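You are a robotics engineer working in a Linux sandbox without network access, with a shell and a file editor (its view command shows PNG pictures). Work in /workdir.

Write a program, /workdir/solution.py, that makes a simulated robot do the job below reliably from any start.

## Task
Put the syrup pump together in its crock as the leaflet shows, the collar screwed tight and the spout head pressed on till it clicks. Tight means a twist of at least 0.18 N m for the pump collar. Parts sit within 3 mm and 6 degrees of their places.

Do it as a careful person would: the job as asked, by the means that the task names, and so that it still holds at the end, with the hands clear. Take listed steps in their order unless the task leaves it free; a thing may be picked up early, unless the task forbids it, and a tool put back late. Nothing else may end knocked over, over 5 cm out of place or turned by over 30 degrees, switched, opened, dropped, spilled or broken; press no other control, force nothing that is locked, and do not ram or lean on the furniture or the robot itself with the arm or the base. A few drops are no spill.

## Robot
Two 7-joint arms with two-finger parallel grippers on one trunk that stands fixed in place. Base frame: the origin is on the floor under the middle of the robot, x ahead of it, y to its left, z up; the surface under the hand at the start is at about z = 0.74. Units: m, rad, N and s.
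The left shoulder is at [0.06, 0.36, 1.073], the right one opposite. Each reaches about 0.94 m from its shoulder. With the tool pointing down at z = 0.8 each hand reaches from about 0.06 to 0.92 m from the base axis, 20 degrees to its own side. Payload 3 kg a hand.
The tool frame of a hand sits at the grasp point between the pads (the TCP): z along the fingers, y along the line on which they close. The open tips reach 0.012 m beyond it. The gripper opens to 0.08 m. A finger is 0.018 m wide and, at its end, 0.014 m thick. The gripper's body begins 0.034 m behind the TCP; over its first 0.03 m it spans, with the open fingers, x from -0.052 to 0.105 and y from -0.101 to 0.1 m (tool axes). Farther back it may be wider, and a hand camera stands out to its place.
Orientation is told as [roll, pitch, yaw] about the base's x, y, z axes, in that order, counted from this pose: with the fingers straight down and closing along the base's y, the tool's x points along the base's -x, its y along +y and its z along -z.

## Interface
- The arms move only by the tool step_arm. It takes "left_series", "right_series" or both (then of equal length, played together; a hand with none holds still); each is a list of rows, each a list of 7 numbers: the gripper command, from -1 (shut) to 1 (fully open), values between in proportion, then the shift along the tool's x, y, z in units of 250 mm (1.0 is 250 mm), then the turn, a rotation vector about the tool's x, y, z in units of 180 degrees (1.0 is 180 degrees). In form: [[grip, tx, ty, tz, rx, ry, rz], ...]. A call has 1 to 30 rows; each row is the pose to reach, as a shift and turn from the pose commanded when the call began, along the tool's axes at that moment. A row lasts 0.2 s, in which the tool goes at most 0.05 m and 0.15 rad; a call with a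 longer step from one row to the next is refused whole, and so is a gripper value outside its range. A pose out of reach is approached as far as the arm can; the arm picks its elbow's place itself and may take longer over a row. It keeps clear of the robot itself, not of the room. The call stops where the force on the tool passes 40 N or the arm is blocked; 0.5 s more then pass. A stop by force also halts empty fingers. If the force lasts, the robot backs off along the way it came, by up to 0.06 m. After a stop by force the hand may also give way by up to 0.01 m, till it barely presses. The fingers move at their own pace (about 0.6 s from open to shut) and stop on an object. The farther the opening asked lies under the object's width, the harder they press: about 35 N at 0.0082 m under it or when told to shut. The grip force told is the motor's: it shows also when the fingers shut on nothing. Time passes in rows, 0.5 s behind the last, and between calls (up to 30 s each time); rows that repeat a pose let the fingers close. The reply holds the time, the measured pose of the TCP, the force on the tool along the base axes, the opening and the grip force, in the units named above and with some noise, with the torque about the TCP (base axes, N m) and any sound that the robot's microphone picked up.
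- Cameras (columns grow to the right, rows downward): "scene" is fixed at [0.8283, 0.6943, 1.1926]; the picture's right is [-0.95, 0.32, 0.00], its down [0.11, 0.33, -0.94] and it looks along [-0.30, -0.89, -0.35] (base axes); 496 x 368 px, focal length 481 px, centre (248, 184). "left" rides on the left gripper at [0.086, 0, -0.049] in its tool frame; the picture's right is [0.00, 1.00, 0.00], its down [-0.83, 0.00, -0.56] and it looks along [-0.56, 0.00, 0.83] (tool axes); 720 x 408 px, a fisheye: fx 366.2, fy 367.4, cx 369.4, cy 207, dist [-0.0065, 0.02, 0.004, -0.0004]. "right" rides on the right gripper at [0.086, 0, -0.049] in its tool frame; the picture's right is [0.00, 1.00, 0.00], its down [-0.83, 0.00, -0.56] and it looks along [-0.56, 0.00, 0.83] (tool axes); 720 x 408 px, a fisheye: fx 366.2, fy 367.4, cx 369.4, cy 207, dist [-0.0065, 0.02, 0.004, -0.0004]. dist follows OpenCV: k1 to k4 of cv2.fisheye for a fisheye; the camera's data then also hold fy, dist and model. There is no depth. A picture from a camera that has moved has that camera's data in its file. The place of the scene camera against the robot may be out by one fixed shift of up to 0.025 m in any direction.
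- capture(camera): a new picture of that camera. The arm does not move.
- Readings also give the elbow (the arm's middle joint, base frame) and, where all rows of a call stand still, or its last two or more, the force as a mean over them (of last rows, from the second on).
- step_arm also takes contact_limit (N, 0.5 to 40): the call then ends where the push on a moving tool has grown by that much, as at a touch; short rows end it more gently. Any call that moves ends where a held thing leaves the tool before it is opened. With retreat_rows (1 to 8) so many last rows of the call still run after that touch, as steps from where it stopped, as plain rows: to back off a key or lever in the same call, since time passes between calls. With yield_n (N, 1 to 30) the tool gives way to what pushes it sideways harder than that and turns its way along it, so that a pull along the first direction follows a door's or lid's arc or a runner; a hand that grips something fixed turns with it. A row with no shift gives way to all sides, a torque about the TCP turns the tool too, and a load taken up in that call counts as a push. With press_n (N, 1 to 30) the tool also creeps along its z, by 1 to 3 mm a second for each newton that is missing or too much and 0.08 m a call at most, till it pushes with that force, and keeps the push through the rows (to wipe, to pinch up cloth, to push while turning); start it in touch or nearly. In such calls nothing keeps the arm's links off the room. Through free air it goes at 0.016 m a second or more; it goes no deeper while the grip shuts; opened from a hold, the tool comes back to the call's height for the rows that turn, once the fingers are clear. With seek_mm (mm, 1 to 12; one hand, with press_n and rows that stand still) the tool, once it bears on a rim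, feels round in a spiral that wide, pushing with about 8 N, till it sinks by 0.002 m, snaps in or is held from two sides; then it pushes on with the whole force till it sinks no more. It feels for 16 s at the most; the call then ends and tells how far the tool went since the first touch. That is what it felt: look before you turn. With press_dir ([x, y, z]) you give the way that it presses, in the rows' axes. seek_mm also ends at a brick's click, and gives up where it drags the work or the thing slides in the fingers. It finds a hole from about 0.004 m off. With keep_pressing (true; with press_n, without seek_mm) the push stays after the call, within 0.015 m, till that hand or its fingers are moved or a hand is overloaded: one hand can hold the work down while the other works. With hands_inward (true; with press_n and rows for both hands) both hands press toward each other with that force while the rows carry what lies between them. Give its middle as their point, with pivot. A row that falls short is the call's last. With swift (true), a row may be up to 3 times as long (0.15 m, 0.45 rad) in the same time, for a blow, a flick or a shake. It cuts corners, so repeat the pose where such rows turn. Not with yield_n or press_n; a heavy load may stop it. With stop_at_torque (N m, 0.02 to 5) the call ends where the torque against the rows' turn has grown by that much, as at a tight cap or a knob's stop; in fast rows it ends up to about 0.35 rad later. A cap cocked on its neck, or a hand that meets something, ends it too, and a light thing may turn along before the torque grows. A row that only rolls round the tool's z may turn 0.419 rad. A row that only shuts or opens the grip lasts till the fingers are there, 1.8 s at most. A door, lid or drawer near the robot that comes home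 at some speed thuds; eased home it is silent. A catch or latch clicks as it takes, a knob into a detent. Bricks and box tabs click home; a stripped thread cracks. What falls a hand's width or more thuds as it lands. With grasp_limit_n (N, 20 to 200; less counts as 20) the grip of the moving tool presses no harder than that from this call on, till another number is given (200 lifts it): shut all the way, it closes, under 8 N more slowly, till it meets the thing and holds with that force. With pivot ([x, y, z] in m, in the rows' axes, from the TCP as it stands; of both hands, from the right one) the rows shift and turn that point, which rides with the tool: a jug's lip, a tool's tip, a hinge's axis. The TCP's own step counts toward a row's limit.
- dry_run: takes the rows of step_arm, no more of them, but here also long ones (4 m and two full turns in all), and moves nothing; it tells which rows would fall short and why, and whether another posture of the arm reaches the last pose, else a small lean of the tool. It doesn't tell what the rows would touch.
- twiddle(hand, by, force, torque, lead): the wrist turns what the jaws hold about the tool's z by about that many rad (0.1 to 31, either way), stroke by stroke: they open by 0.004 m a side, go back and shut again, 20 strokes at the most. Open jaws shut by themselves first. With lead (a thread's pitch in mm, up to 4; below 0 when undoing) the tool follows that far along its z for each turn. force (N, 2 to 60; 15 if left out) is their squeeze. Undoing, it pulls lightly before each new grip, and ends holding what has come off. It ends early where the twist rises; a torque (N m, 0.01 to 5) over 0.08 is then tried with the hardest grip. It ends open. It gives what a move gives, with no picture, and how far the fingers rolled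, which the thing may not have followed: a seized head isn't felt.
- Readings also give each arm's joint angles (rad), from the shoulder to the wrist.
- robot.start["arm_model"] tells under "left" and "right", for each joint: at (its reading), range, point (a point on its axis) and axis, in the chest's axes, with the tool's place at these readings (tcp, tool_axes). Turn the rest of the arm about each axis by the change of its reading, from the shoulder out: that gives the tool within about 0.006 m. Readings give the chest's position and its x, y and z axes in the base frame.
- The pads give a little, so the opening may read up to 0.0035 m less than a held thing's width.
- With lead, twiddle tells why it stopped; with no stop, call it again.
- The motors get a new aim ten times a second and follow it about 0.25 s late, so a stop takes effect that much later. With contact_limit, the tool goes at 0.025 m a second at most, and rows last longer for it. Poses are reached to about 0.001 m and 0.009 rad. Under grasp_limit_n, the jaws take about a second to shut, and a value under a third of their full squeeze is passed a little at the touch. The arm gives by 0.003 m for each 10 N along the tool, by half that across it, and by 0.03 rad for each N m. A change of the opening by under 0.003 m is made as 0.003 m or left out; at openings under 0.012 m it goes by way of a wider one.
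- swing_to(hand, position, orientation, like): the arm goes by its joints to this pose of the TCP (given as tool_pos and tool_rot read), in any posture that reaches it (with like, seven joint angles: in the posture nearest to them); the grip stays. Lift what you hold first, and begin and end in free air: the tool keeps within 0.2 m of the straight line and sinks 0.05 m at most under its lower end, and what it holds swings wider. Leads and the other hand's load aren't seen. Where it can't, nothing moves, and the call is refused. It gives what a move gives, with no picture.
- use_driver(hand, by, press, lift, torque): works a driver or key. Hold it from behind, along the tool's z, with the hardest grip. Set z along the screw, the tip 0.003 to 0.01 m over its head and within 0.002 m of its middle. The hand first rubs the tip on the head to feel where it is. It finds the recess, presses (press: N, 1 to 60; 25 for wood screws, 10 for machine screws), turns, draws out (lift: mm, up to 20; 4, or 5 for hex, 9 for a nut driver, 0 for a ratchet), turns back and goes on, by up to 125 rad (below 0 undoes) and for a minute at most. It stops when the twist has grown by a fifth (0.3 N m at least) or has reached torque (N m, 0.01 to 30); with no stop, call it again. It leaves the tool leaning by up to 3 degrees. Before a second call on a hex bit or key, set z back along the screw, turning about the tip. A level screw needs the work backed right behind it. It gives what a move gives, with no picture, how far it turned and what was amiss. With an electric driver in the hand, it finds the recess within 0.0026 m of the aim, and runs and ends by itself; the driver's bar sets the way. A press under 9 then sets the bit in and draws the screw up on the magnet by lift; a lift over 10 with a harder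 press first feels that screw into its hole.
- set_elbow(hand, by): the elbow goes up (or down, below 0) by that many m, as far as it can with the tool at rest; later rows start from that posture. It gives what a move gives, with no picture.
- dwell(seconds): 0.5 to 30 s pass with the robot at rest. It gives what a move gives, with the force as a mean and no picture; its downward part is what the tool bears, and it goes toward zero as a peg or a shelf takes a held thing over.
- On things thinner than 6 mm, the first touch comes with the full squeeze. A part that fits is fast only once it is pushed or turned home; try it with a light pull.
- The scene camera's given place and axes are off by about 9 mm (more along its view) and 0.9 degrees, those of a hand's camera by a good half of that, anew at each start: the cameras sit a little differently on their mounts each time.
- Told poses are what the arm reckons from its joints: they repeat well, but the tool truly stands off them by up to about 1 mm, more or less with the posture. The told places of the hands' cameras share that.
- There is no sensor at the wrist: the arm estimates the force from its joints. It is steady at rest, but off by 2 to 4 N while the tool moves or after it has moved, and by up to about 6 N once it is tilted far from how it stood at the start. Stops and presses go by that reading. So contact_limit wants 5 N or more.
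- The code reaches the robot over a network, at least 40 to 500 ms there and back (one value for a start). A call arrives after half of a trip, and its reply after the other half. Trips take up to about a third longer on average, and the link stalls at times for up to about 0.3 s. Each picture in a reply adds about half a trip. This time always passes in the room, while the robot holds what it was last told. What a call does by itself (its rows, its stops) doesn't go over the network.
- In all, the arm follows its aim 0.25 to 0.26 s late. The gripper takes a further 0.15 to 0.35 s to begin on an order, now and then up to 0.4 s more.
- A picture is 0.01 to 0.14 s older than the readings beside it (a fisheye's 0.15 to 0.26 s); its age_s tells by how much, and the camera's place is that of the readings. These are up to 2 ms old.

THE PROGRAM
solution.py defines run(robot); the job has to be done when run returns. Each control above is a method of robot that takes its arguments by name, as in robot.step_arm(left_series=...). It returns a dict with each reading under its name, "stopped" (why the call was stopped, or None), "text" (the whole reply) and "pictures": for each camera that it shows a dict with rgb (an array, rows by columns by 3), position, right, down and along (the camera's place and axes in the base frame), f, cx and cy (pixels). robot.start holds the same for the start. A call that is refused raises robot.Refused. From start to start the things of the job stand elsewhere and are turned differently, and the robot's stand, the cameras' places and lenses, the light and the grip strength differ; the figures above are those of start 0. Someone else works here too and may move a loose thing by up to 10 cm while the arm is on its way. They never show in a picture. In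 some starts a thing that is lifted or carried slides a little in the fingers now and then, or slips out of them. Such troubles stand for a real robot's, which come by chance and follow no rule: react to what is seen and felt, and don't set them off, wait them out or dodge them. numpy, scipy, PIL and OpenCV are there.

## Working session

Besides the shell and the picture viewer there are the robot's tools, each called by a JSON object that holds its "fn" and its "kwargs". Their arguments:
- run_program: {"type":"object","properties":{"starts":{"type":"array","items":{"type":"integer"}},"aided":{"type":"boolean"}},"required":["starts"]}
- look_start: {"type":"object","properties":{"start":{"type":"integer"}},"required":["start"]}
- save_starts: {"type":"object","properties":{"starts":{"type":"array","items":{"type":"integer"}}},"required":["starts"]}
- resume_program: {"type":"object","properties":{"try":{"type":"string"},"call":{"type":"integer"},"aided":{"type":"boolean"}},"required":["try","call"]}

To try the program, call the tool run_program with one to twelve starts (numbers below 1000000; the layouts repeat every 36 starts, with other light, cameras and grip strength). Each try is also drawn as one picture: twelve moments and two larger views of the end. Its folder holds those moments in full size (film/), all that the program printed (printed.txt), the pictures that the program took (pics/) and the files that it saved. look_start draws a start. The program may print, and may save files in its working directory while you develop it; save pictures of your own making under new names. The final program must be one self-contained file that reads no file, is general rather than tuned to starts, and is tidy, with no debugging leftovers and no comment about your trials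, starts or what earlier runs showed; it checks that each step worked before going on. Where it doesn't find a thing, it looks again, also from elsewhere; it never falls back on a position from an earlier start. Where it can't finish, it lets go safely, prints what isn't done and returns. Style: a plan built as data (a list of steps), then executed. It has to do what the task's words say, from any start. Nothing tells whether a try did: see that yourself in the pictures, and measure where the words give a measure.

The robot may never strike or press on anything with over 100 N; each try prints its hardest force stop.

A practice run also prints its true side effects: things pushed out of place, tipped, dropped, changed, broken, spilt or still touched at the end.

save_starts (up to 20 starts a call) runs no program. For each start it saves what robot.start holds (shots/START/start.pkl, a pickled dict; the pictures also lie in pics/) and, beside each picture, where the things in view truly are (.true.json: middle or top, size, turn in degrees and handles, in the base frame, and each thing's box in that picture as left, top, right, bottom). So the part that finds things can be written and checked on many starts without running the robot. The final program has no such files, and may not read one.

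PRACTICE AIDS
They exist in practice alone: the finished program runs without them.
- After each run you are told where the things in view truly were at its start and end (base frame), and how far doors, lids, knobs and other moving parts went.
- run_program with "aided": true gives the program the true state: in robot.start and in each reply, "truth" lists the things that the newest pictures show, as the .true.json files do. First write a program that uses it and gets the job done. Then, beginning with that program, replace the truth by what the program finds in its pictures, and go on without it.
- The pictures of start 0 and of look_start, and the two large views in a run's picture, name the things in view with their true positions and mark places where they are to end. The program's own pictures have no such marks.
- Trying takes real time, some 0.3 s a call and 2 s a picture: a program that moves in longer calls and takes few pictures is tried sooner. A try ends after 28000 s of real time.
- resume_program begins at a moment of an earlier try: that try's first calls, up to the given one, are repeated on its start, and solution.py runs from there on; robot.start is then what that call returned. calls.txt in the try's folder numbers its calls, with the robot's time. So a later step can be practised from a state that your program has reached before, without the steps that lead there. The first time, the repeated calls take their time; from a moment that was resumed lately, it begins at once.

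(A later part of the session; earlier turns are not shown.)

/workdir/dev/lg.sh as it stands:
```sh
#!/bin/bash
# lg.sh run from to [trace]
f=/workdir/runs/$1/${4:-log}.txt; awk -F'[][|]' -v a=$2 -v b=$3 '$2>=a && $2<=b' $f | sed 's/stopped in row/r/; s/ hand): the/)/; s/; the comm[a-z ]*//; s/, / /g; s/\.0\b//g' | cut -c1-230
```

{"fn": "run_program", "kwargs": {"starts": [2,5,6,7,8,10,11,12,13,14,15,22], "aided": true}}

```text
start 2: the program ran to its end; ended at 1284 s after 618 calls; force stops 0; side effects: none; picture: runs/041_start2/film.png
truly, at the start (base frame, m): neck seal middle [0.603, 0.05, 0.759], turned -126.0 degrees; pump barrel middle [0.676, 0.023, 0.796], turned 145.0 degrees; valve ball middle [0.861, 0.131, 0.748], turned -150.0 degrees; pump spring middle [0.686, 0.242, 0.765], turned 145.0 degrees; pump plunger middle [0.465, -0.075, 0.779], turned 151.0 degrees; portion ring middle [0.474, -0.003, 0.747], turned 25.0 degrees; pump collar middle [0.506, -0.214, 0.752], turned -141.0 degrees; spout head middle [0.345, -0.137, 0.755], turned 62.0 degrees; syrup crock middle [0.601, -0.106, 0.809], turned -135.0 degrees; valve rest middle [0.622, 0.076, 0.75], turned -126.0 degrees; syrup pump leaflet middle [0.838, -0.32, 0.873], turned -140.0 degrees; drying block middle [0.76, 0.025, 0.765], turned -135.0 degrees
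truly, at the end (base frame, m): pump plunger middle [0.601, -0.105, 0.89], turned -178.0 degrees; portion ring middle [0.601, -0.105, 0.899], turned 176.0 degrees; pump collar middle [0.601, -0.105, 0.879], turned -33.0 degrees; spout head middle [0.582, -0.084, 0.932], turned -136.0 degrees
The pump is put together, the collar is tight and the spout head has clicked.
cpu 122 calls 618 views 90

start 5: the simulator could not run this start; take another

start 6: the program ran to its end; ended at 1333 s after 749 calls; force stops 0; side effects: sy crock tipped; sy collar on the floor; picture: runs/041_start6/film.png
truly, at the start (base frame, m): neck seal middle [0.536, 0.135, 0.759], turned -127.0 degrees; pump barrel middle [0.739, -0.029, 0.796], turned 139.0 degrees; valve ball middle [0.608, 0.213, 0.748], turned 8.0 degrees; pump spring middle [0.409, -0.109, 0.765], turned -159.0 degrees; pump plunger middle [0.65, 0.137, 0.779], turned -170.0 degrees; portion ring middle [0.608, -0.183, 0.747], turned 168.0 degrees; pump collar middle [0.468, 0.048, 0.752], turned 167.0 degrees; spout head middle [0.457, -0.062, 0.755], turned 61.0 degrees; syrup crock middle [0.601, -0.035, 0.809], turned -135.0 degrees; valve rest middle [0.555, 0.161, 0.75], turned -127.0 degrees; syrup pump leaflet middle [0.875, -0.19, 0.873], turned -135.0 degrees; orange granola card middle [0.837, 0.457, 0.771], turned -135.0 degrees; drying block middle [0.76, 0.095, 0.765], turned -135.0 degrees
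truly, at the end (base frame, m): neck seal middle [0.735, -0.032, 0.762], turned -143.0 degrees; pump barrel middle [0.736, -0.032, 0.796], turned 136.0 degrees; valve ball middle [0.68, 0.268, 0.748], turned -16.0 degrees; pump spring middle [0.404, -0.139, 0.765], turned -125.0 degrees; pump plunger middle [0.65, 0.137, 0.779], turned -170.0 degrees; portion ring middle [0.608, -0.183, 0.747], turned 168.0 degrees; spout head middle [0.303, -0.108, 0.755], turned -104.0 degrees
[137|209|v27] TROUBLE the right arm stopped: stopped in row 4 (right hand): the held thing left the tool; the commanded pose is now the measured one || T [0.521, -0.178, 0.76] tilt 85 yaw -91.0 z [0.7
[379|691|v59] TROUBLE the barrel doesn't go in || T [0.602, -0.037, 0.917] tilt 1 yaw 91.0 z [0.861, 0.974]
[486|878|v79] TROUBLE the crock is not where it was || T [0.736, -0.032, 0.796] tilt 0 yaw 136.0 z [0.74, 0.852]
[594|1063|v99] TROUBLE the crock is not where it was || T [0.736, -0.032, 0.796] tilt 0 yaw 136.0 z [0.74, 0.852]
[700|1244|v119] TROUBLE the crock is not where it was || T [0.736, -0.032, 0.796] tilt 0 yaw 136.0 z [0.74, 0.852]
Putting back failed: the right arm stopped: stopped in row 19 (right hand): the held thing left the tool; the commanded pose is now the measured one.
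[728|1293|v125] TROUBLE the crock is not to be seen || T [0.736, -0.032, 0.796] tilt 0 yaw 136.0 z [0.74, 0.852]
[748|1328|v131] TROUBLE the crock is not to be seen || T [0.736, -0.032, 0.796] tilt 0 yaw 136.0 z [0.74, 0.852]
Not done: barrel, ball, spring, plunger, collar, portion ring, spout head.
cpu 147 calls 749 views 132

start 7: the simulator could not run this start; take another

start 8: the program ran to its end; ended at 1544 s after 837 calls; force stops 1, the hardest at 44 N; side effects: none; picture: runs/041_start8/film.png
truly, at the start (base frame, m): neck seal middle [0.683, 0.162, 0.759], turned -122.0 degrees; pump barrel middle [0.929, 0.201, 0.796], turned -104.0 degrees; valve ball middle [0.75, 0.281, 0.748], turned 26.0 degrees; pump spring middle [0.719, -0.04, 0.765], turned 40.0 degrees; pump plunger middle [0.566, 0.095, 0.779], turned -173.0 degrees; portion ring middle [0.558, -0.068, 0.747], turned 152.0 degrees; pump collar middle [0.461, -0.081, 0.752], turned 124.0 degrees; spout head middle [0.486, 0.017, 0.755], turned 47.0 degrees; syrup crock middle [0.636, 0.0, 0.809], turned -135.0 degrees; valve rest middle [0.7, 0.189, 0.75], turned -122.0 degrees; syrup pump leaflet middle [0.827, -0.166, 0.873], turned -132.0 degrees
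truly, at the end (base frame, m): neck seal middle [0.934, 0.2, 0.76], turned -150.0 degrees; pump barrel middle [0.935, 0.2, 0.796], turned -106.0 degrees; valve ball middle [0.75, 0.281, 0.748], turned 26.0 degrees; pump spring middle [0.719, -0.04, 0.765], turned 40.0 degrees; pump plunger middle [0.566, 0.095, 0.779], turned -173.0 degrees; portion ring middle [0.558, -0.068, 0.747], turned 152.0 degrees; pump collar middle [0.461, -0.081, 0.752], turned 124.0 degrees; spout head middle [0.486, 0.017, 0.755], turned 47.0 degrees
[315|620|v43] TROUBLE the barrel doesn't go in || T [0.637, -0.001, 0.915] tilt 3 yaw 6.0 z [0.858, 0.973]
[422|815|v63] TROUBLE the crock is not where it was || T [0.935, 0.2, 0.796] tilt 0 yaw -106.0 z [0.74, 0.852]
[530|1012|v83] TROUBLE the crock is not where it was || T [0.935, 0.2, 0.796] tilt 0 yaw -106.0 z [0.74, 0.852]
[631|1187|v102] TROUBLE the barrel is not in its place || T [0.935, 0.2, 0.796] tilt 0 yaw -106.0 z [0.74, 0.852]
[722|1342|v121] TROUBLE the left arm stopped: stopped in row 4 (left hand): the held thing left the tool; the commanded pose is now the measured one || T [0.935, 0.2, 0.796] tilt 0 yaw -106.0 z [0.74,
[821|1511|v141] TROUBLE the crock is not where it was || T [0.935, 0.2, 0.796] tilt 0 yaw -106.0 z [0.74, 0.852]
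Not done: barrel, ball, spring, plunger, collar, portion ring, spout head.
cpu 145 calls 837 views 142

start 10: the program ran to its end; ended at 1331 s after 730 calls; force stops 0; side effects: none; picture: runs/041_start10/film.png
truly, at the start (base frame, m): neck seal middle [0.602, 0.139, 0.759], turned -106.0 degrees; pump barrel middle [0.816, 0.297, 0.796], turned -104.0 degrees; valve ball middle [0.868, 0.153, 0.748], turned 16.0 degrees; pump spring middle [0.586, -0.171, 0.765], turned 116.0 degrees; pump plunger middle [0.705, -0.09, 0.779], turned -172.0 degrees; portion ring middle [0.369, -0.079, 0.747], turned 4.0 degrees; pump collar middle [0.462, -0.141, 0.752], turned 58.0 degrees; spout head middle [0.491, 0.045, 0.755], turned -79.0 degrees; syrup pump leaflet middle [0.858, -0.215, 0.873], turned -129.0 degrees; valve rest middle [0.61, 0.169, 0.75], turned -106.0 degrees; syrup crock middle [0.601, -0.035, 0.809], turned -135.0 degrees; drying block middle [0.76, 0.095, 0.765], turned -135.0 degrees
truly, at the end (base frame, m): neck seal middle [0.602, -0.035, 0.878], turned 53.0 degrees; pump barrel middle [0.601, -0.035, 0.829], turned -149.0 degrees; valve ball middle [0.868, 0.153, 0.748], turned 16.0 degrees; pump spring middle [0.586, -0.171, 0.765], turned 116.0 degrees; pump plunger middle [0.705, -0.09, 0.779], turned -172.0 degrees; portion ring middle [0.369, -0.079, 0.747], turned 4.0 degrees; pump collar middle [0.462, -0.141, 0.752], turned 58.0 degrees; spout head middle [0.491, 0.045, 0.755], turned -79.0 degrees
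[268|482|v45] TROUBLE the ball is not to be seen || T [0.868, 0.153, 0.748] tilt 0 yaw 16.0 z [0.74, 0.756]
[360|674|v65] TROUBLE the ball is not where it was || T [0.868, 0.153, 0.748] tilt 0 yaw 16.0 z [0.74, 0.756]
[451|836|v85] TROUBLE the ball is not where it was || T [0.868, 0.153, 0.748] tilt 0 yaw 16.0 z [0.74, 0.756]
[542|996|v105] TROUBLE the ball is not where it was || T [0.868, 0.153, 0.748] tilt 0 yaw 16.0 z [0.74, 0.756]
[633|1162|v125] TROUBLE the ball is not where it was || T [0.868, 0.153, 0.748] tilt 0 yaw 16.0 z [0.74, 0.756]
[724|1318|v145] TROUBLE the ball is not where it was || T [0.868, 0.153, 0.748] tilt 0 yaw 16.0 z [0.74, 0.756]
Not done: ball, spring, plunger, collar, portion ring, spout head.
cpu 162 calls 730 views 146

start 11: the program ran to its end; ended at 1577 s after 870 calls; force stops 1, the hardest at 40 N; side effects: none; picture: runs/041_start11/film.png
truly, at the start (base frame, m): neck seal middle [0.552, 0.03, 0.759], turned -120.0 degrees; pump barrel middle [0.744, 0.281, 0.796], turned -80.0 degrees; valve ball middle [0.493, 0.186, 0.748], turned -55.0 degrees; pump spring middle [0.579, 0.251, 0.765], turned 97.0 degrees; pump plunger middle [0.547, -0.06, 0.779], turned -84.0 degrees; portion ring middle [0.452, 0.065, 0.747], turned -145.0 degrees; pump collar middle [0.465, -0.169, 0.752], turned 163.0 degrees; spout head middle [0.53, -0.338, 0.755], turned 81.0 degrees; syrup crock middle [0.65, -0.1, 0.809], turned -90.0 degrees; valve rest middle [0.568, 0.058, 0.75], turned -120.0 degrees; drying block middle [0.67, 0.105, 0.765], turned -90.0 degrees; syrup pump leaflet middle [0.924, -0.182, 0.873], turned -80.0 degrees; teal muesli card middle [0.512, 0.415, 0.771], turned -90.0 degrees; orange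 granola card middle [0.468, 0.415, 0.771], turned -90.0 degrees; card holder middle [0.49, 0.415, 0.751], turned -90.0 degrees; hopper seal middle [0.608, 0.416, 0.747], turned -90.0 degrees
truly, at the end (base frame, m): neck seal middle [0.741, 0.282, 0.765], turned -55.0 degrees; pump barrel middle [0.741, 0.281, 0.796], turned -81.0 degrees; valve ball middle [0.493, 0.186, 0.748], turned -55.0 degrees; pump spring middle [0.579, 0.251, 0.765], turned 97.0 degrees; pump plunger middle [0.547, -0.06, 0.779], turned -84.0 degrees; portion ring middle [0.452, 0.065, 0.747], turned -145.0 degrees; pump collar middle [0.465, -0.169, 0.752], turned 163.0 degrees; spout head middle [0.53, -0.338, 0.755], turned 81.0 degrees; orange granola card middle [0.468, 0.415, 0.771], turned -90.0 degrees; teal muesli card middle [0.512, 0.415, 0.771], turned -90.0 degrees; wheel knob middle [0.5, 0.528, 0.75], turned -90.0 degrees; card holder middle [0.49, 0.415, 0.751], turned -90.0 degrees; paddle wheel middle [0.499, 0.61, 0.759], turned -90.0 degrees; wheel housing middle [0.608, 0.508, 0.77], turned -90.0 degrees; dispenser chute middle [0.608, 0.6, 0.758], turned -90.0 degrees; hopper seal middle [0.608, 0.416, 0.747], turned -90.0 degrees
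[318|616|v43] TROUBLE the barrel doesn't go in || T [0.652, -0.102, 0.913] tilt 0 yaw -58.0 z [0.857, 0.969]
[425|803|v63] TROUBLE the crock is not where it was || T [0.741, 0.281, 0.796] tilt 0 yaw -81.0 z [0.74, 0.852]
[533|996|v83] TROUBLE the crock is not where it was || T [0.741, 0.281, 0.796] tilt 0 yaw -81.0 z [0.74, 0.852]
[640|1180|v103] TROUBLE the crock is not where it was || T [0.741, 0.281, 0.796] tilt 0 yaw -81.0 z [0.74, 0.852]
[747|1365|v123] TROUBLE the crock is not where it was || T [0.741, 0.281, 0.796] tilt 0 yaw -81.0 z [0.74, 0.852]
[855|1545|v143] TROUBLE the crock is not where it was || T [0.741, 0.281, 0.796] tilt 0 yaw -81.0 z [0.74, 0.852]
Not done: barrel, ball, spring, plunger, collar, portion ring, spout head.
cpu 136 calls 870 views 144

start 12: the simulator could not run this start; take another

start 13: the simulator could not run this start; take another

start 14: the simulator could not run this start; take another

start 15: the program ran to its end; ended at 1426 s after 841 calls; force stops 1, the hardest at 40 N; side effects: none; picture: runs/041_start15/film.png
truly, at the start (base frame, m): neck seal middle [0.594, 0.115, 0.759], turned -144.0 degrees; pump barrel middle [0.832, 0.009, 0.796], turned -172.0 degrees; valve ball middle [0.667, 0.284, 0.748], turned 116.0 degrees; pump spring middle [0.873, 0.062, 0.765], turned 120.0 degrees; pump plunger middle [0.662, -0.109, 0.779], turned 60.0 degrees; portion ring middle [0.509, 0.045, 0.747], turned -83.0 degrees; pump collar middle [0.573, -0.163, 0.752], turned -50.0 degrees; spout head middle [0.378, 0.006, 0.755], turned 142.0 degrees; syrup crock middle [0.601, -0.035, 0.809], turned -135.0 degrees; syrup pump leaflet middle [0.744, -0.277, 0.873], turned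 -139.0 degrees; valve rest middle [0.62, 0.134, 0.75], turned -144.0 degrees; orange granola card middle [0.837, 0.457, 0.771], turned -135.0 degrees; teal muesli card middle [0.868, 0.426, 0.771], turned -135.0 degrees; card holder middle [0.852, 0.442, 0.751], turned -135.0 degrees; drying block middle [0.76, 0.095, 0.765], turned -135.0 degrees
truly, at the end (base frame, m): neck seal middle [0.833, 0.01, 0.766], turned 137.0 degrees; pump barrel middle [0.833, 0.01, 0.796], turned -172.0 degrees; valve ball middle [0.667, 0.284, 0.748], turned 116.0 degrees; pump spring middle [0.873, 0.062, 0.765], turned 120.0 degrees; pump plunger middle [0.662, -0.109, 0.779], turned 60.0 degrees; portion ring middle [0.509, 0.045, 0.747], turned -83.0 degrees; pump collar middle [0.573, -0.163, 0.752], turned -50.0 degrees; spout head middle [0.378, 0.006, 0.755], turned 142.0 degrees
[317|584|v43] TROUBLE the barrel doesn't go in || T [0.602, -0.037, 0.912] tilt 0 yaw -6.0 z [0.856, 0.968]
[423|758|v63] TROUBLE the crock is not where it was || T [0.833, 0.01, 0.796] tilt 0 yaw -172.0 z [0.74, 0.852]
[529|932|v83] TROUBLE the crock is not where it was || T [0.833, 0.01, 0.796] tilt 0 yaw -172.0 z [0.74, 0.852]
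[633|1095|v102] TROUBLE the barrel is not in its place || T [0.833, 0.01, 0.796] tilt 0 yaw -172.0 z [0.74, 0.852]
[727|1237|v121] TROUBLE the barrel is not in its place || T [0.833, 0.01, 0.796] tilt 0 yaw -172.0 z [0.74, 0.852]
[825|1396|v141] TROUBLE the crock is not where it was || T [0.833, 0.01, 0.796] tilt 0 yaw -172.0 z [0.74, 0.852]
Not done: barrel, ball, spring, plunger, collar, portion ring, spout head.
cpu 139 calls 841 views 142

start 22: the program ran to its end; ended at 1661 s after 873 calls; force stops 0; side effects: none; picture: runs/041_start22/film.png
truly, at the start (base frame, m): neck seal middle [0.631, 0.054, 0.759], turned -139.0 degrees; pump barrel middle [0.649, 0.203, 0.796], turned -120.0 degrees; valve ball middle [0.853, -0.007, 0.748], turned 173.0 degrees; pump spring middle [0.758, 0.2, 0.765], turned -117.0 degrees; pump plunger middle [0.454, -0.076, 0.779], turned -50.0 degrees; portion ring middle [0.515, -0.02, 0.747], turned 175.0 degrees; pump collar middle [0.554, -0.291, 0.752], turned -79.0 degrees; spout head middle [0.442, -0.139, 0.755], turned 50.0 degrees; valve rest middle [0.655, 0.075, 0.75], turned -139.0 degrees; drying block middle [0.76, 0.025, 0.765], turned -135.0 degrees; syrup crock middle [0.601, -0.106, 0.809], turned -135.0 degrees; syrup pump leaflet middle [0.803, -0.306, 0.873], turned -128.0 degrees; teal muesli card middle [0.868, 0.356, 0.771], turned -135.0 degrees; orange granola card middle [0.837, 0.387, 0.771], turned -135.0 degrees; card holder middle [0.852, 0.371, 0.751], turned -135.0 degrees; hopper seal middle [0.936, 0.288, 0.747], turned -135.0 degrees
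truly, at the end (base frame, m): neck seal middle [0.609, -0.102, 0.881], turned -131.0 degrees; pump barrel middle [0.649, 0.203, 0.796], turned -120.0 degrees; valve ball middle [0.853, -0.007, 0.748], turned 173.0 degrees; pump spring middle [0.758, 0.2, 0.765], turned -117.0 degrees; pump plunger middle [0.454, -0.076, 0.779], turned -50.0 degrees; portion ring middle [0.515, -0.02, 0.747], turned 175.0 degrees; pump collar middle [0.554, -0.291, 0.752], turned -79.0 degrees; spout head middle [0.442, -0.139, 0.755], turned 50.0 degrees
[157|255|v30] TROUBLE the neck seal is not to be seen || T [0.527, 0.06, 0.878] tilt 0 yaw -142.0 z [0.875, 0.881]
[324|630|v67] TROUBLE the neck seal is not to be seen || T [0.362, 0.03, 0.879] tilt 0 yaw -151.0 z [0.875, 0.882]
[521|1019|v110] TROUBLE the neck seal is not to be seen || T [0.849, 0.337, 0.879] tilt 0 yaw -105.0 z [0.876, 0.882]
[656|1278|v136] TROUBLE the neck seal is not in its place || T [0.604, -0.106, 0.88] tilt 6 yaw -138.0 z [0.874, 0.886]
[748|1439|v155] TROUBLE the fingers don't hold the neck seal || T [0.609, -0.102, 0.881] tilt 21 yaw -131.0 z [0.869, 0.893]
[872|1651|v183] TROUBLE the neck seal is not to be seen || T [0.609, -0.102, 0.881] tilt 21 yaw -131.0 z [0.869, 0.893]
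Not done: neck seal, barrel, ball, spring, plunger, collar, portion ring, spout head.
cpu 223 calls 873 views 184
```

```bash
cd /workdir; for s in 8 11 15 6 2; do echo == $s; grep -h -E "on seat neck|lowered neck|grasp barrel|held barrel|lowered barrel|in hand" runs/041_start$s/log.txt | awk '/lowered neck/{f=1} f' | head -11 | sed 's/stopped in row/r/; s/, / /g; s/\.0\b//g; s/; the comm[a-z ]*//' | cut -c1-170; done
```

```text
== 8
[186|313|v35] lowered neck seal 1.018 [0 0.3] || T [0.637 -0.003 0.881] tilt 4 yaw -37 z [0.876 0.885]
[201|338|v37] on seat neck seal 0.6414 [-0.585 -0.0613 -1.2976] [-2 4.2 -0] || T [0.637 -0.002 0.88] tilt 6 yaw -37 z [0.874 0.886] err [-1.1 1 -3.3]
[201|338|v37] grasp barrel push home left 1.708 34.38 34.38
[228|395|v41] in hand 0.3334 [-0.1 0.1 0] [-0 0 0] 0.3289 [-0.2 0.3 1]
[228|395|v41] held barrel || T [0.627 0.005 0.96] tilt 0 yaw 8 z [0.904 1.016] err [0.8 0.1 -0.7]
[231|398|v42] in hand 0.3681 [-0 0.3 0.1] [0 0.1 -0] 0.312 [-0.1 0.3 1]
[231|398|v42] held barrel || T [0.635 0 0.956] tilt 0 yaw 8 z [0.9 1.013] err [1 -0.5 -0.3]
[236|408|v42] lowered barrel 85.38 [0.3 -0.3] || T [0.637 -0.001 0.917] tilt 0 yaw 8 z [0.861 0.973]
[242|418|v42] lowered barrel 85.09 [1.5 -0.9] || T [0.637 -0.001 0.917] tilt 1 yaw 8 z [0.861 0.973]
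[248|427|v42] lowered barrel 85.29 [-0.2 0.5] || T [0.635 0.001 0.917] tilt 1 yaw 8 z [0.861 0.974]
[254|435|v42] lowered barrel 84.79 [0.2 -1.9] || T [0.636 -0.003 0.917] tilt 0 yaw 8 z [0.86 0.973]
== 11
[190|308|v35] lowered neck seal 0.9667 [-0 -0.1] || T [0.652 -0.101 0.881] tilt 2 yaw -30 z [0.877 0.885]
[205|333|v37] on seat neck seal 0.7809 [1.4 -0.5 1.7] [1.7 4.3 0] || T [0.652 -0.101 0.88] tilt 5 yaw -30 z [0.875 0.885] err [-0.5 -0.1 -0.3]
[205|333|v37] grasp barrel push home left 0.7844 0 8.538e-07
[232|385|v41] in hand 0.7055 [0.2 -0.1 -0] [0.1 0 0] 0.5481 [0.2573 0.1728 0.8873]
[232|385|v41] held barrel || T [0.65 -0.101 0.962] tilt 0 yaw -57 z [0.906 1.018] err [-0.3 -0 -0.3]
[235|388|v42] in hand 0.6635 [0.4 0 -0] [0.1 0.1 0] 0.501 [0.4886 0.2847 0.9114]
[235|388|v42] held barrel || T [0.65 -0.1 0.959] tilt 1 yaw -57 z [0.902 1.015] err [-0.4 0.2 -0.5]
[240|398|v42] lowered barrel 86.03 [0.4 -0.2] || T [0.651 -0.1 0.917] tilt 0 yaw -57 z [0.861 0.973]
[246|407|v42] lowered barrel 85.73 [1.3 -0.6] || T [0.651 -0.1 0.917] tilt 0 yaw -57 z [0.861 0.973]
[252|416|v42] lowered barrel 86.13 [-0.9 0.7] || T [0.649 -0.099 0.917] tilt 0 yaw -57 z [0.861 0.973]
[258|424|v42] lowered barrel 85.93 [-0 -1.3] || T [0.65 -0.101 0.917] tilt 1 yaw -57 z [0.861 0.973]
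== 15
[189|286|v35] lowered neck seal 0.1337 [0.2 0.5] || T [0.601 -0.036 0.88] tilt 3 yaw -59 z [0.875 0.884]
[204|309|v37] on seat neck seal 0.7887 [0.3 -0.5 1.6] [2 2.6 0] || T [0.601 -0.036 0.88] tilt 3 yaw -58 z [0.875 0.884] err [-0.1 0.2 -0.4]
[204|309|v37] grasp barrel push home left 1.2 17.19 17.19
[231|363|v41] in hand 0.6091 [0.4 0.4 0] [0.2 0 -0.1] 0.5962 [-0.6163 0.7901 0.9635]
[231|363|v41] held barrel || T [0.601 -0.034 0.964] tilt 0 yaw -7 z [0.908 1.02] err [-0 -0.8 -0.6]
[234|366|v42] in hand 0.596 [0.1 -0.2 0] [-0 -0 0] 0.6505 [-0.5562 0.2735 0.9368]
[234|366|v42] held barrel || T [0.601 -0.034 0.959] tilt 0 yaw -6 z [0.903 1.015] err [0.3 -0.7 -0.4]
[239|376|v42] lowered barrel 85.86 [0.3 -0.3] || T [0.6 -0.035 0.917] tilt 0 yaw -6 z [0.861 0.973]
[243|382|v42] lowered barrel 83.66 [1.4 0] || T [0.601 -0.034 0.915] tilt 1 yaw -7 z [0.858 0.971]
[249|390|v42] lowered barrel 83.37 [-0.3 0.4] || T [0.599 -0.034 0.914] tilt 1 yaw -6 z [0.858 0.971]
[255|398|v42] lowered barrel 82.77 [0.1 -0.8] || T [0.6 -0.035 0.914] tilt 1 yaw -7 z [0.858 0.97]
== 6
[258|426|v51] lowered neck seal 1.32 [-0.4 0.2] || T [0.598 -0.035 0.88] tilt 4 yaw 175 z [0.876 0.885]
[273|452|v53] on seat neck seal 0.6481 [-1 -0.1 1.6] [-1.4 3.2 0] || T [0.598 -0.035 0.88] tilt 7 yaw 173 z [0.875 0.885] err [2.4 -0.8 -0.4]
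[273|452|v53] grasp barrel push home right 0.7605 0 0
[297|542|v57] in hand 0.5894 [0.3 0 -0.1] [-0.1 0 -0] 0.4831 [0.7342 -0.2596 0.8117]
[297|542|v57] held barrel || T [0.602 -0.035 0.963] tilt 0 yaw 94 z [0.907 1.02] err [-0.8 -0.3 0.2]
[300|576|v58] in hand 0.5641 [0 0.1 0] [-0.1 0 -0] 0.5917 [0.3411 -0.1276 0.8643]
[300|576|v58] held barrel || T [0.602 -0.035 0.959] tilt 1 yaw 94 z [0.902 1.015] err [0 0.1 -0.4]
[305|586|v58] lowered barrel 85.37 [0.2 -0] || T [0.6 -0.035 0.917] tilt 1 yaw 93 z [0.86 0.973]
[309|591|v58] lowered barrel 86.97 [1.3 0.8] || T [0.602 -0.035 0.918] tilt 1 yaw 92 z [0.862 0.974]
[315|600|v58] lowered barrel 85.57 [-0.2 1] || T [0.6 -0.034 0.917] tilt 1 yaw 92 z [0.861 0.974]
[321|608|v58] lowered barrel 84.37 [-0.2 -0.3] || T [0.6 -0.036 0.916] tilt 1 yaw 92 z [0.859 0.972]
== 2
[193|292|v35] lowered neck seal 0.5721 [-0 -0.1] || T [0.601 -0.106 0.88] tilt 4 yaw 146 z [0.875 0.885]
[208|316|v37] on seat neck seal 0.823 [-0.5 0 0.2] [-1.5 0.2 0] || T [0.601 -0.106 0.879] tilt 0 yaw 146 z [0.875 0.882] err [-0.4 -0.2 -0.8]
[208|316|v37] grasp barrel push home right 0.7282 0 1.207e-06
[234|369|v41] in hand 0.6844 [-0.1 -0.3 -0] [-0.1 0 0] 0.6138 [-0.1 -0.3 0.2]
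[234|369|v41] held barrel || T [0.6 -0.107 0.962] tilt 1 yaw -29 z [0.906 1.018] err [0.4 0.3 0.1]
[237|372|v42] in hand 0.6773 [-0.1 -0.2 -0] [-0 0 0] 0.4769 [-0.4128 -0.4887 0.8946]
[237|372|v42] held barrel || T [0.601 -0.107 0.957] tilt 0 yaw -30 z [0.901 1.013] err [-0.2 0.1 0.1]
[242|390|v42] lowered barrel 1.125 [-0.2 0.1] || T [0.6 -0.106 0.832] tilt 0 yaw -30 z [0.776 0.888]
[298|566|v49] in hand 0.6173 [-0 0 0] [-0 -0 -0] 0.804 [0 0 0.2]
[301|569|v50] in hand 0.5373 [-0 0 0] [-0 -0 -0] 0.2896 [0 -0 1]
[344|651|v55] in hand 0.6626 [0.1 -0.1 -0] [-0 0 -0] 0.6289 [0.2 -0.1 0.1]
```

```bash
cd /workdir && awk '/held barrel/{f=1} f' runs/041_start15/log.txt | head -8 | cut -c1-200; n=$(grep -m1 "held barrel" runs/041_start15/log.txt | sed 's/^\[//; s/|.*//'); dev/lg.sh 041_start15 $((n+3)) $((n+26)) trace | cut -c1-190; ls runs/041_start5 runs/041_start12
```

```text
[231|363|v41] held barrel || T [0.601, -0.034, 0.964] tilt 0 yaw -7.0 z [0.908, 1.02] err [-0.0, -0.8, -0.6]
[231|363|v41] crock 0.8319 [0.1, -0.0, 0.0] || T [0.601, -0.035, 0.809] tilt 0 yaw -135.0 z [0.74, 0.878] err [-0.4, -0.1, -0.0] dyaw 0.5
[234|366|v42] in hand 0.596 [0.1, -0.2, 0.0] [-0.0, -0.0, 0.0] 0.6505 [-0.5562, 0.2735, 0.9368]
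[234|366|v42] held barrel || T [0.601, -0.034, 0.959] tilt 0 yaw -6.0 z [0.903, 1.015] err [0.3, -0.7, -0.4]
[234|366|v42] crock 0.823 [0.2, -0.0, 0.0] || T [0.601, -0.035, 0.809] tilt 0 yaw -135.0 z [0.74, 0.878] err [-0.2, -0.2, -0.0] dyaw 0.5
[238|374|v42]   stop step_arm stopped in row 16 (left hand): the force on the tool changed by as much as was asked; the commanded pose now l None [0.6017, -0.0365, 0.9787] [-0.5, 0.2, -0.4] 0.0445
[239|376|v42]   stop step_arm stopped in row 4 (left hand): the force on the tool changed by as much as was asked; the commanded pose now li None [0.6012, -0.0359, 0.9785] [-0.6, 0.4, -1.4] 0.0445
[239|376|v42] lowered barrel 85.86 [0.3, -0.3] || T [0.6, -0.035, 0.917] tilt 0 yaw -6.0 z [0.861, 0.973]
[235|367.6] step_arm 2  l [0.6004 -0.0366 1.0035] [-0.004 0.3 -0.646] [-1.3 1.3 -1.5] 0.0445 31.8 Mz 0   T [0.6 -0.035 0.942] 0 -6
[236|368.8] step_arm 1  l [0.6012 -0.0351 1.0042] [-0.002 0.3 -0.646] [-1.6 0.8 -1.6] 0.0445 32.2 Mz -0.01   T [0.601 -0.034 0.943] 0 -6
[237|369.9] step_arm 1  l [0.6011 -0.0352 1.0042] [-0.002 0.3 -0.646] [-1.3 0.9 -1.5] 0.0445 31.7 Mz 0   T [0.601 -0.034 0.943] 0 -6
[238|373.9] step_arm 30 contact_limit=6 l [0.6017 -0.0365 0.9787] [-0.002 0.3 -0.646] [-0.5 0.2 -0.4] 0.0445 32.3 Mz -0.1 r 16 (left) force on the tool changed  T [0.601 -0.035 0.917] 1 -6
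[239|375.5] step_arm 30 contact_limit=6 l [0.6012 -0.0359 0.9785] [-0.002 0.3 -0.646] [-0.6 0.4 -1.4] 0.0445 31.8 Mz -0.12 r 4 (left) force on the tool changed   T [0.6 -0.035 0.917] 0 -6
[240|376.9] step_arm 3  l [0.6011 -0.036 0.9785] [-0.002 0.3 -0.646] [-0.8 0.3 -1.4] 0.0445 32.1 Mz -0.12   T [0.6 -0.035 0.917] 0 -6
[241|378] step_arm 1  l [0.6022 -0.0356 0.9825] [-0.002 0.3 -0.654] [-0.8 0.2 -1.3] 0.0445 32.1 Mz -0.15   T [0.601 -0.035 0.921] 0 -7
[242|379.9] step_arm 30 contact_limit=6 l [0.6021 -0.0356 0.9765] [-0.003 0.3 -0.654] [-0.7 0.3 -0.1] 0.0445 31.8 Mz -0.11 r 6 (left) force on the tool changed   T [0.601 -0.035 0.915] 0 -7
[243|381.5] step_arm 30 contact_limit=6 l [0.6023 -0.0356 0.9763] [-0.003 0.3 -0.654] [-0.5 0.4 -0.9] 0.0445 31.9 Mz -0.12 r 4 (left) force on the tool changed   T [0.601 -0.034 0.915] 1 -7
[244|382.9] step_arm 3  l [0.6022 -0.0356 0.9761] [-0.002 0.3 -0.654] [-0.4 0.2 -1] 0.0445 32 Mz -0.1   T [0.601 -0.034 0.914] 1 -7
[245|383.9] step_arm 1  l [0.5997 -0.0345 0.9796] [-0.002 0.3 -0.646] [-0.8 0.4 -2.2] 0.0445 31.9 Mz -0.11   T [0.599 -0.033 0.918] 0 -6
[246|385] step_arm 1  l [0.6008 -0.034 0.981] [-0.003 0.3 -0.646] [-0.7 0.1 -2.1] 0.0445 32.2 Mz -0.18   T [0.6 -0.033 0.919] 0 -6
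[247|386] step_arm 1  l [0.5997 -0.0352 0.9792] [-0.002 0.302 -0.646] [-0.8 0.7 -1.5] 0.0445 30.9 Mz -0.1   T [0.599 -0.034 0.918] 0 -6
[248|387.9] step_arm 30 contact_limit=6 l [0.6005 -0.0352 0.9766] [-0.002 0.3 -0.646] [-0.3 -0.2 -1.7] 0.0445 31.8 Mz -0.06 r 5 (left) force on the tool changed   T [0.599 -0.034 0.915] 1 -6
[249|389.5] step_arm 30 contact_limit=6 l [0.6006 -0.0352 0.976] [-0.002 0.3 -0.646] [0.3 -0.4 -0.8] 0.0445 32.7 Mz -0.09 r 4 (left) force on the tool changed   T [0.599 -0.034 0.914] 1 -6
[250|390.9] step_arm 3  l [0.6005 -0.0352 0.976] [-0.002 0.3 -0.646] [0 0 -0.9] 0.0445 31.6 Mz -0.07   T [0.599 -0.034 0.914] 1 -6
[251|391.9] step_arm 1  l [0.5994 -0.0364 0.9797] [-0.002 0.3 -0.646] [0 -0.8 -1.8] 0.0445 32.3 Mz -0.19   T [0.598 -0.035 0.918] 1 -6
[252|393.1] step_arm 1  l [0.5998 -0.0373 0.9804] [-0.002 0.3 -0.646] [0 -0.6 -1.9] 0.0445 31.6 Mz -0.17   T [0.599 -0.036 0.919] 1 -6
[253|394.3] step_arm 1  l [0.6005 -0.0368 0.9798] [-0.003 0.3 -0.655] [-0.3 -0.5 -1.8] 0.0445 32.1 Mz -0.15   T [0.6 -0.035 0.918] 1 -7
[254|396.1] step_arm 30 contact_limit=6 l [0.6011 -0.0365 0.9756] [-0.002 0.3 -0.655] [-0.4 -0.2 -1.1] 0.0445 32.2 Mz -0.04 r 5 (left) force on the tool changed   T [0.6 -0.035 0.914] 1 -7
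[255|397.6] step_arm 30 contact_limit=6 l [0.601 -0.0364 0.9754] [-0.002 0.3 -0.655] [0.3 -0.2 -0.7] 0.0445 32.5 Mz -0.09 r 3 (left) force on the tool changed   T [0.6 -0.035 0.914] 1 -7
[256|399] step_arm 3  l [0.601 -0.0364 0.9754] [-0.002 0.3 -0.655] [0.3 -0.2 -0.8] 0.0445 32.2 Mz -0.1   T [0.6 -0.035 0.914] 1 -7
[257|400] step_arm 1  l [0.6014 -0.0343 0.9795] [-0.002 0.3 -0.646] [-0.1 -0.9 -2.4] 0.0445 32.5 Mz -0.2   T [0.6 -0.033 0.918] 1 -6
runs/041_start12:
log.txt
pics
printed.txt
solution.py
trace.txt

runs/041_start5:
log.txt
pics
printed.txt
solution.py
trace.txt
```

```bash
cd /workdir; ls; wc -l src/*.py dev/hook.py; cat dev/b.sh dev/mk.sh dev/lg.sh; ls runs | tail -20
```

```text
__pycache__
dev
old
pics
runs
shots
solution.py
src
src_bak1
start0
tab.py
tab.txt
   18 src/00_head.py
   54 src/05_frames.py
  198 src/10_arm.py
   61 src/20_space.py
  109 src/30_view.py
  210 src/40_shape.py
   68 src/50_parts.py
  157 src/55_find.py
  104 src/57_room.py
   31 src/60_plan.py
  140 src/65_grasp.py
  217 src/70_scene.py
  287 src/80_job.py
   62 dev/hook.py
 1716 total
#!/bin/bash
cd /workdir; dev/mk.sh src/*.py dev/hook.py "$@"
#!/bin/bash
cd /workdir; python3 - "$@" <<'P'
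import sys
open('solution.py','w').write('\n\n'.join(open(f).read() for f in sys.argv[1:]))
P
python3 -m py_compile solution.py
#!/bin/bash
# lg.sh run from to [trace]
f=/workdir/runs/$1/${4:-log}.txt; awk -F'[][|]' -v a=$2 -v b=$3 '$2>=a && $2<=b' $f | sed 's/stopped in row/r/; s/ hand): the/)/; s/; the comm[a-z ]*//; s/, / /g; s/\.0\b//g' | cut -c1-230
039_start12
039_start2
039_start5
039_start7
040_start0
040_start1
040_start3
040_start9
041_start10
041_start11
041_start12
041_start13
041_start14
041_start15
041_start2
041_start22
041_start5
041_start6
041_start7
041_start8
```

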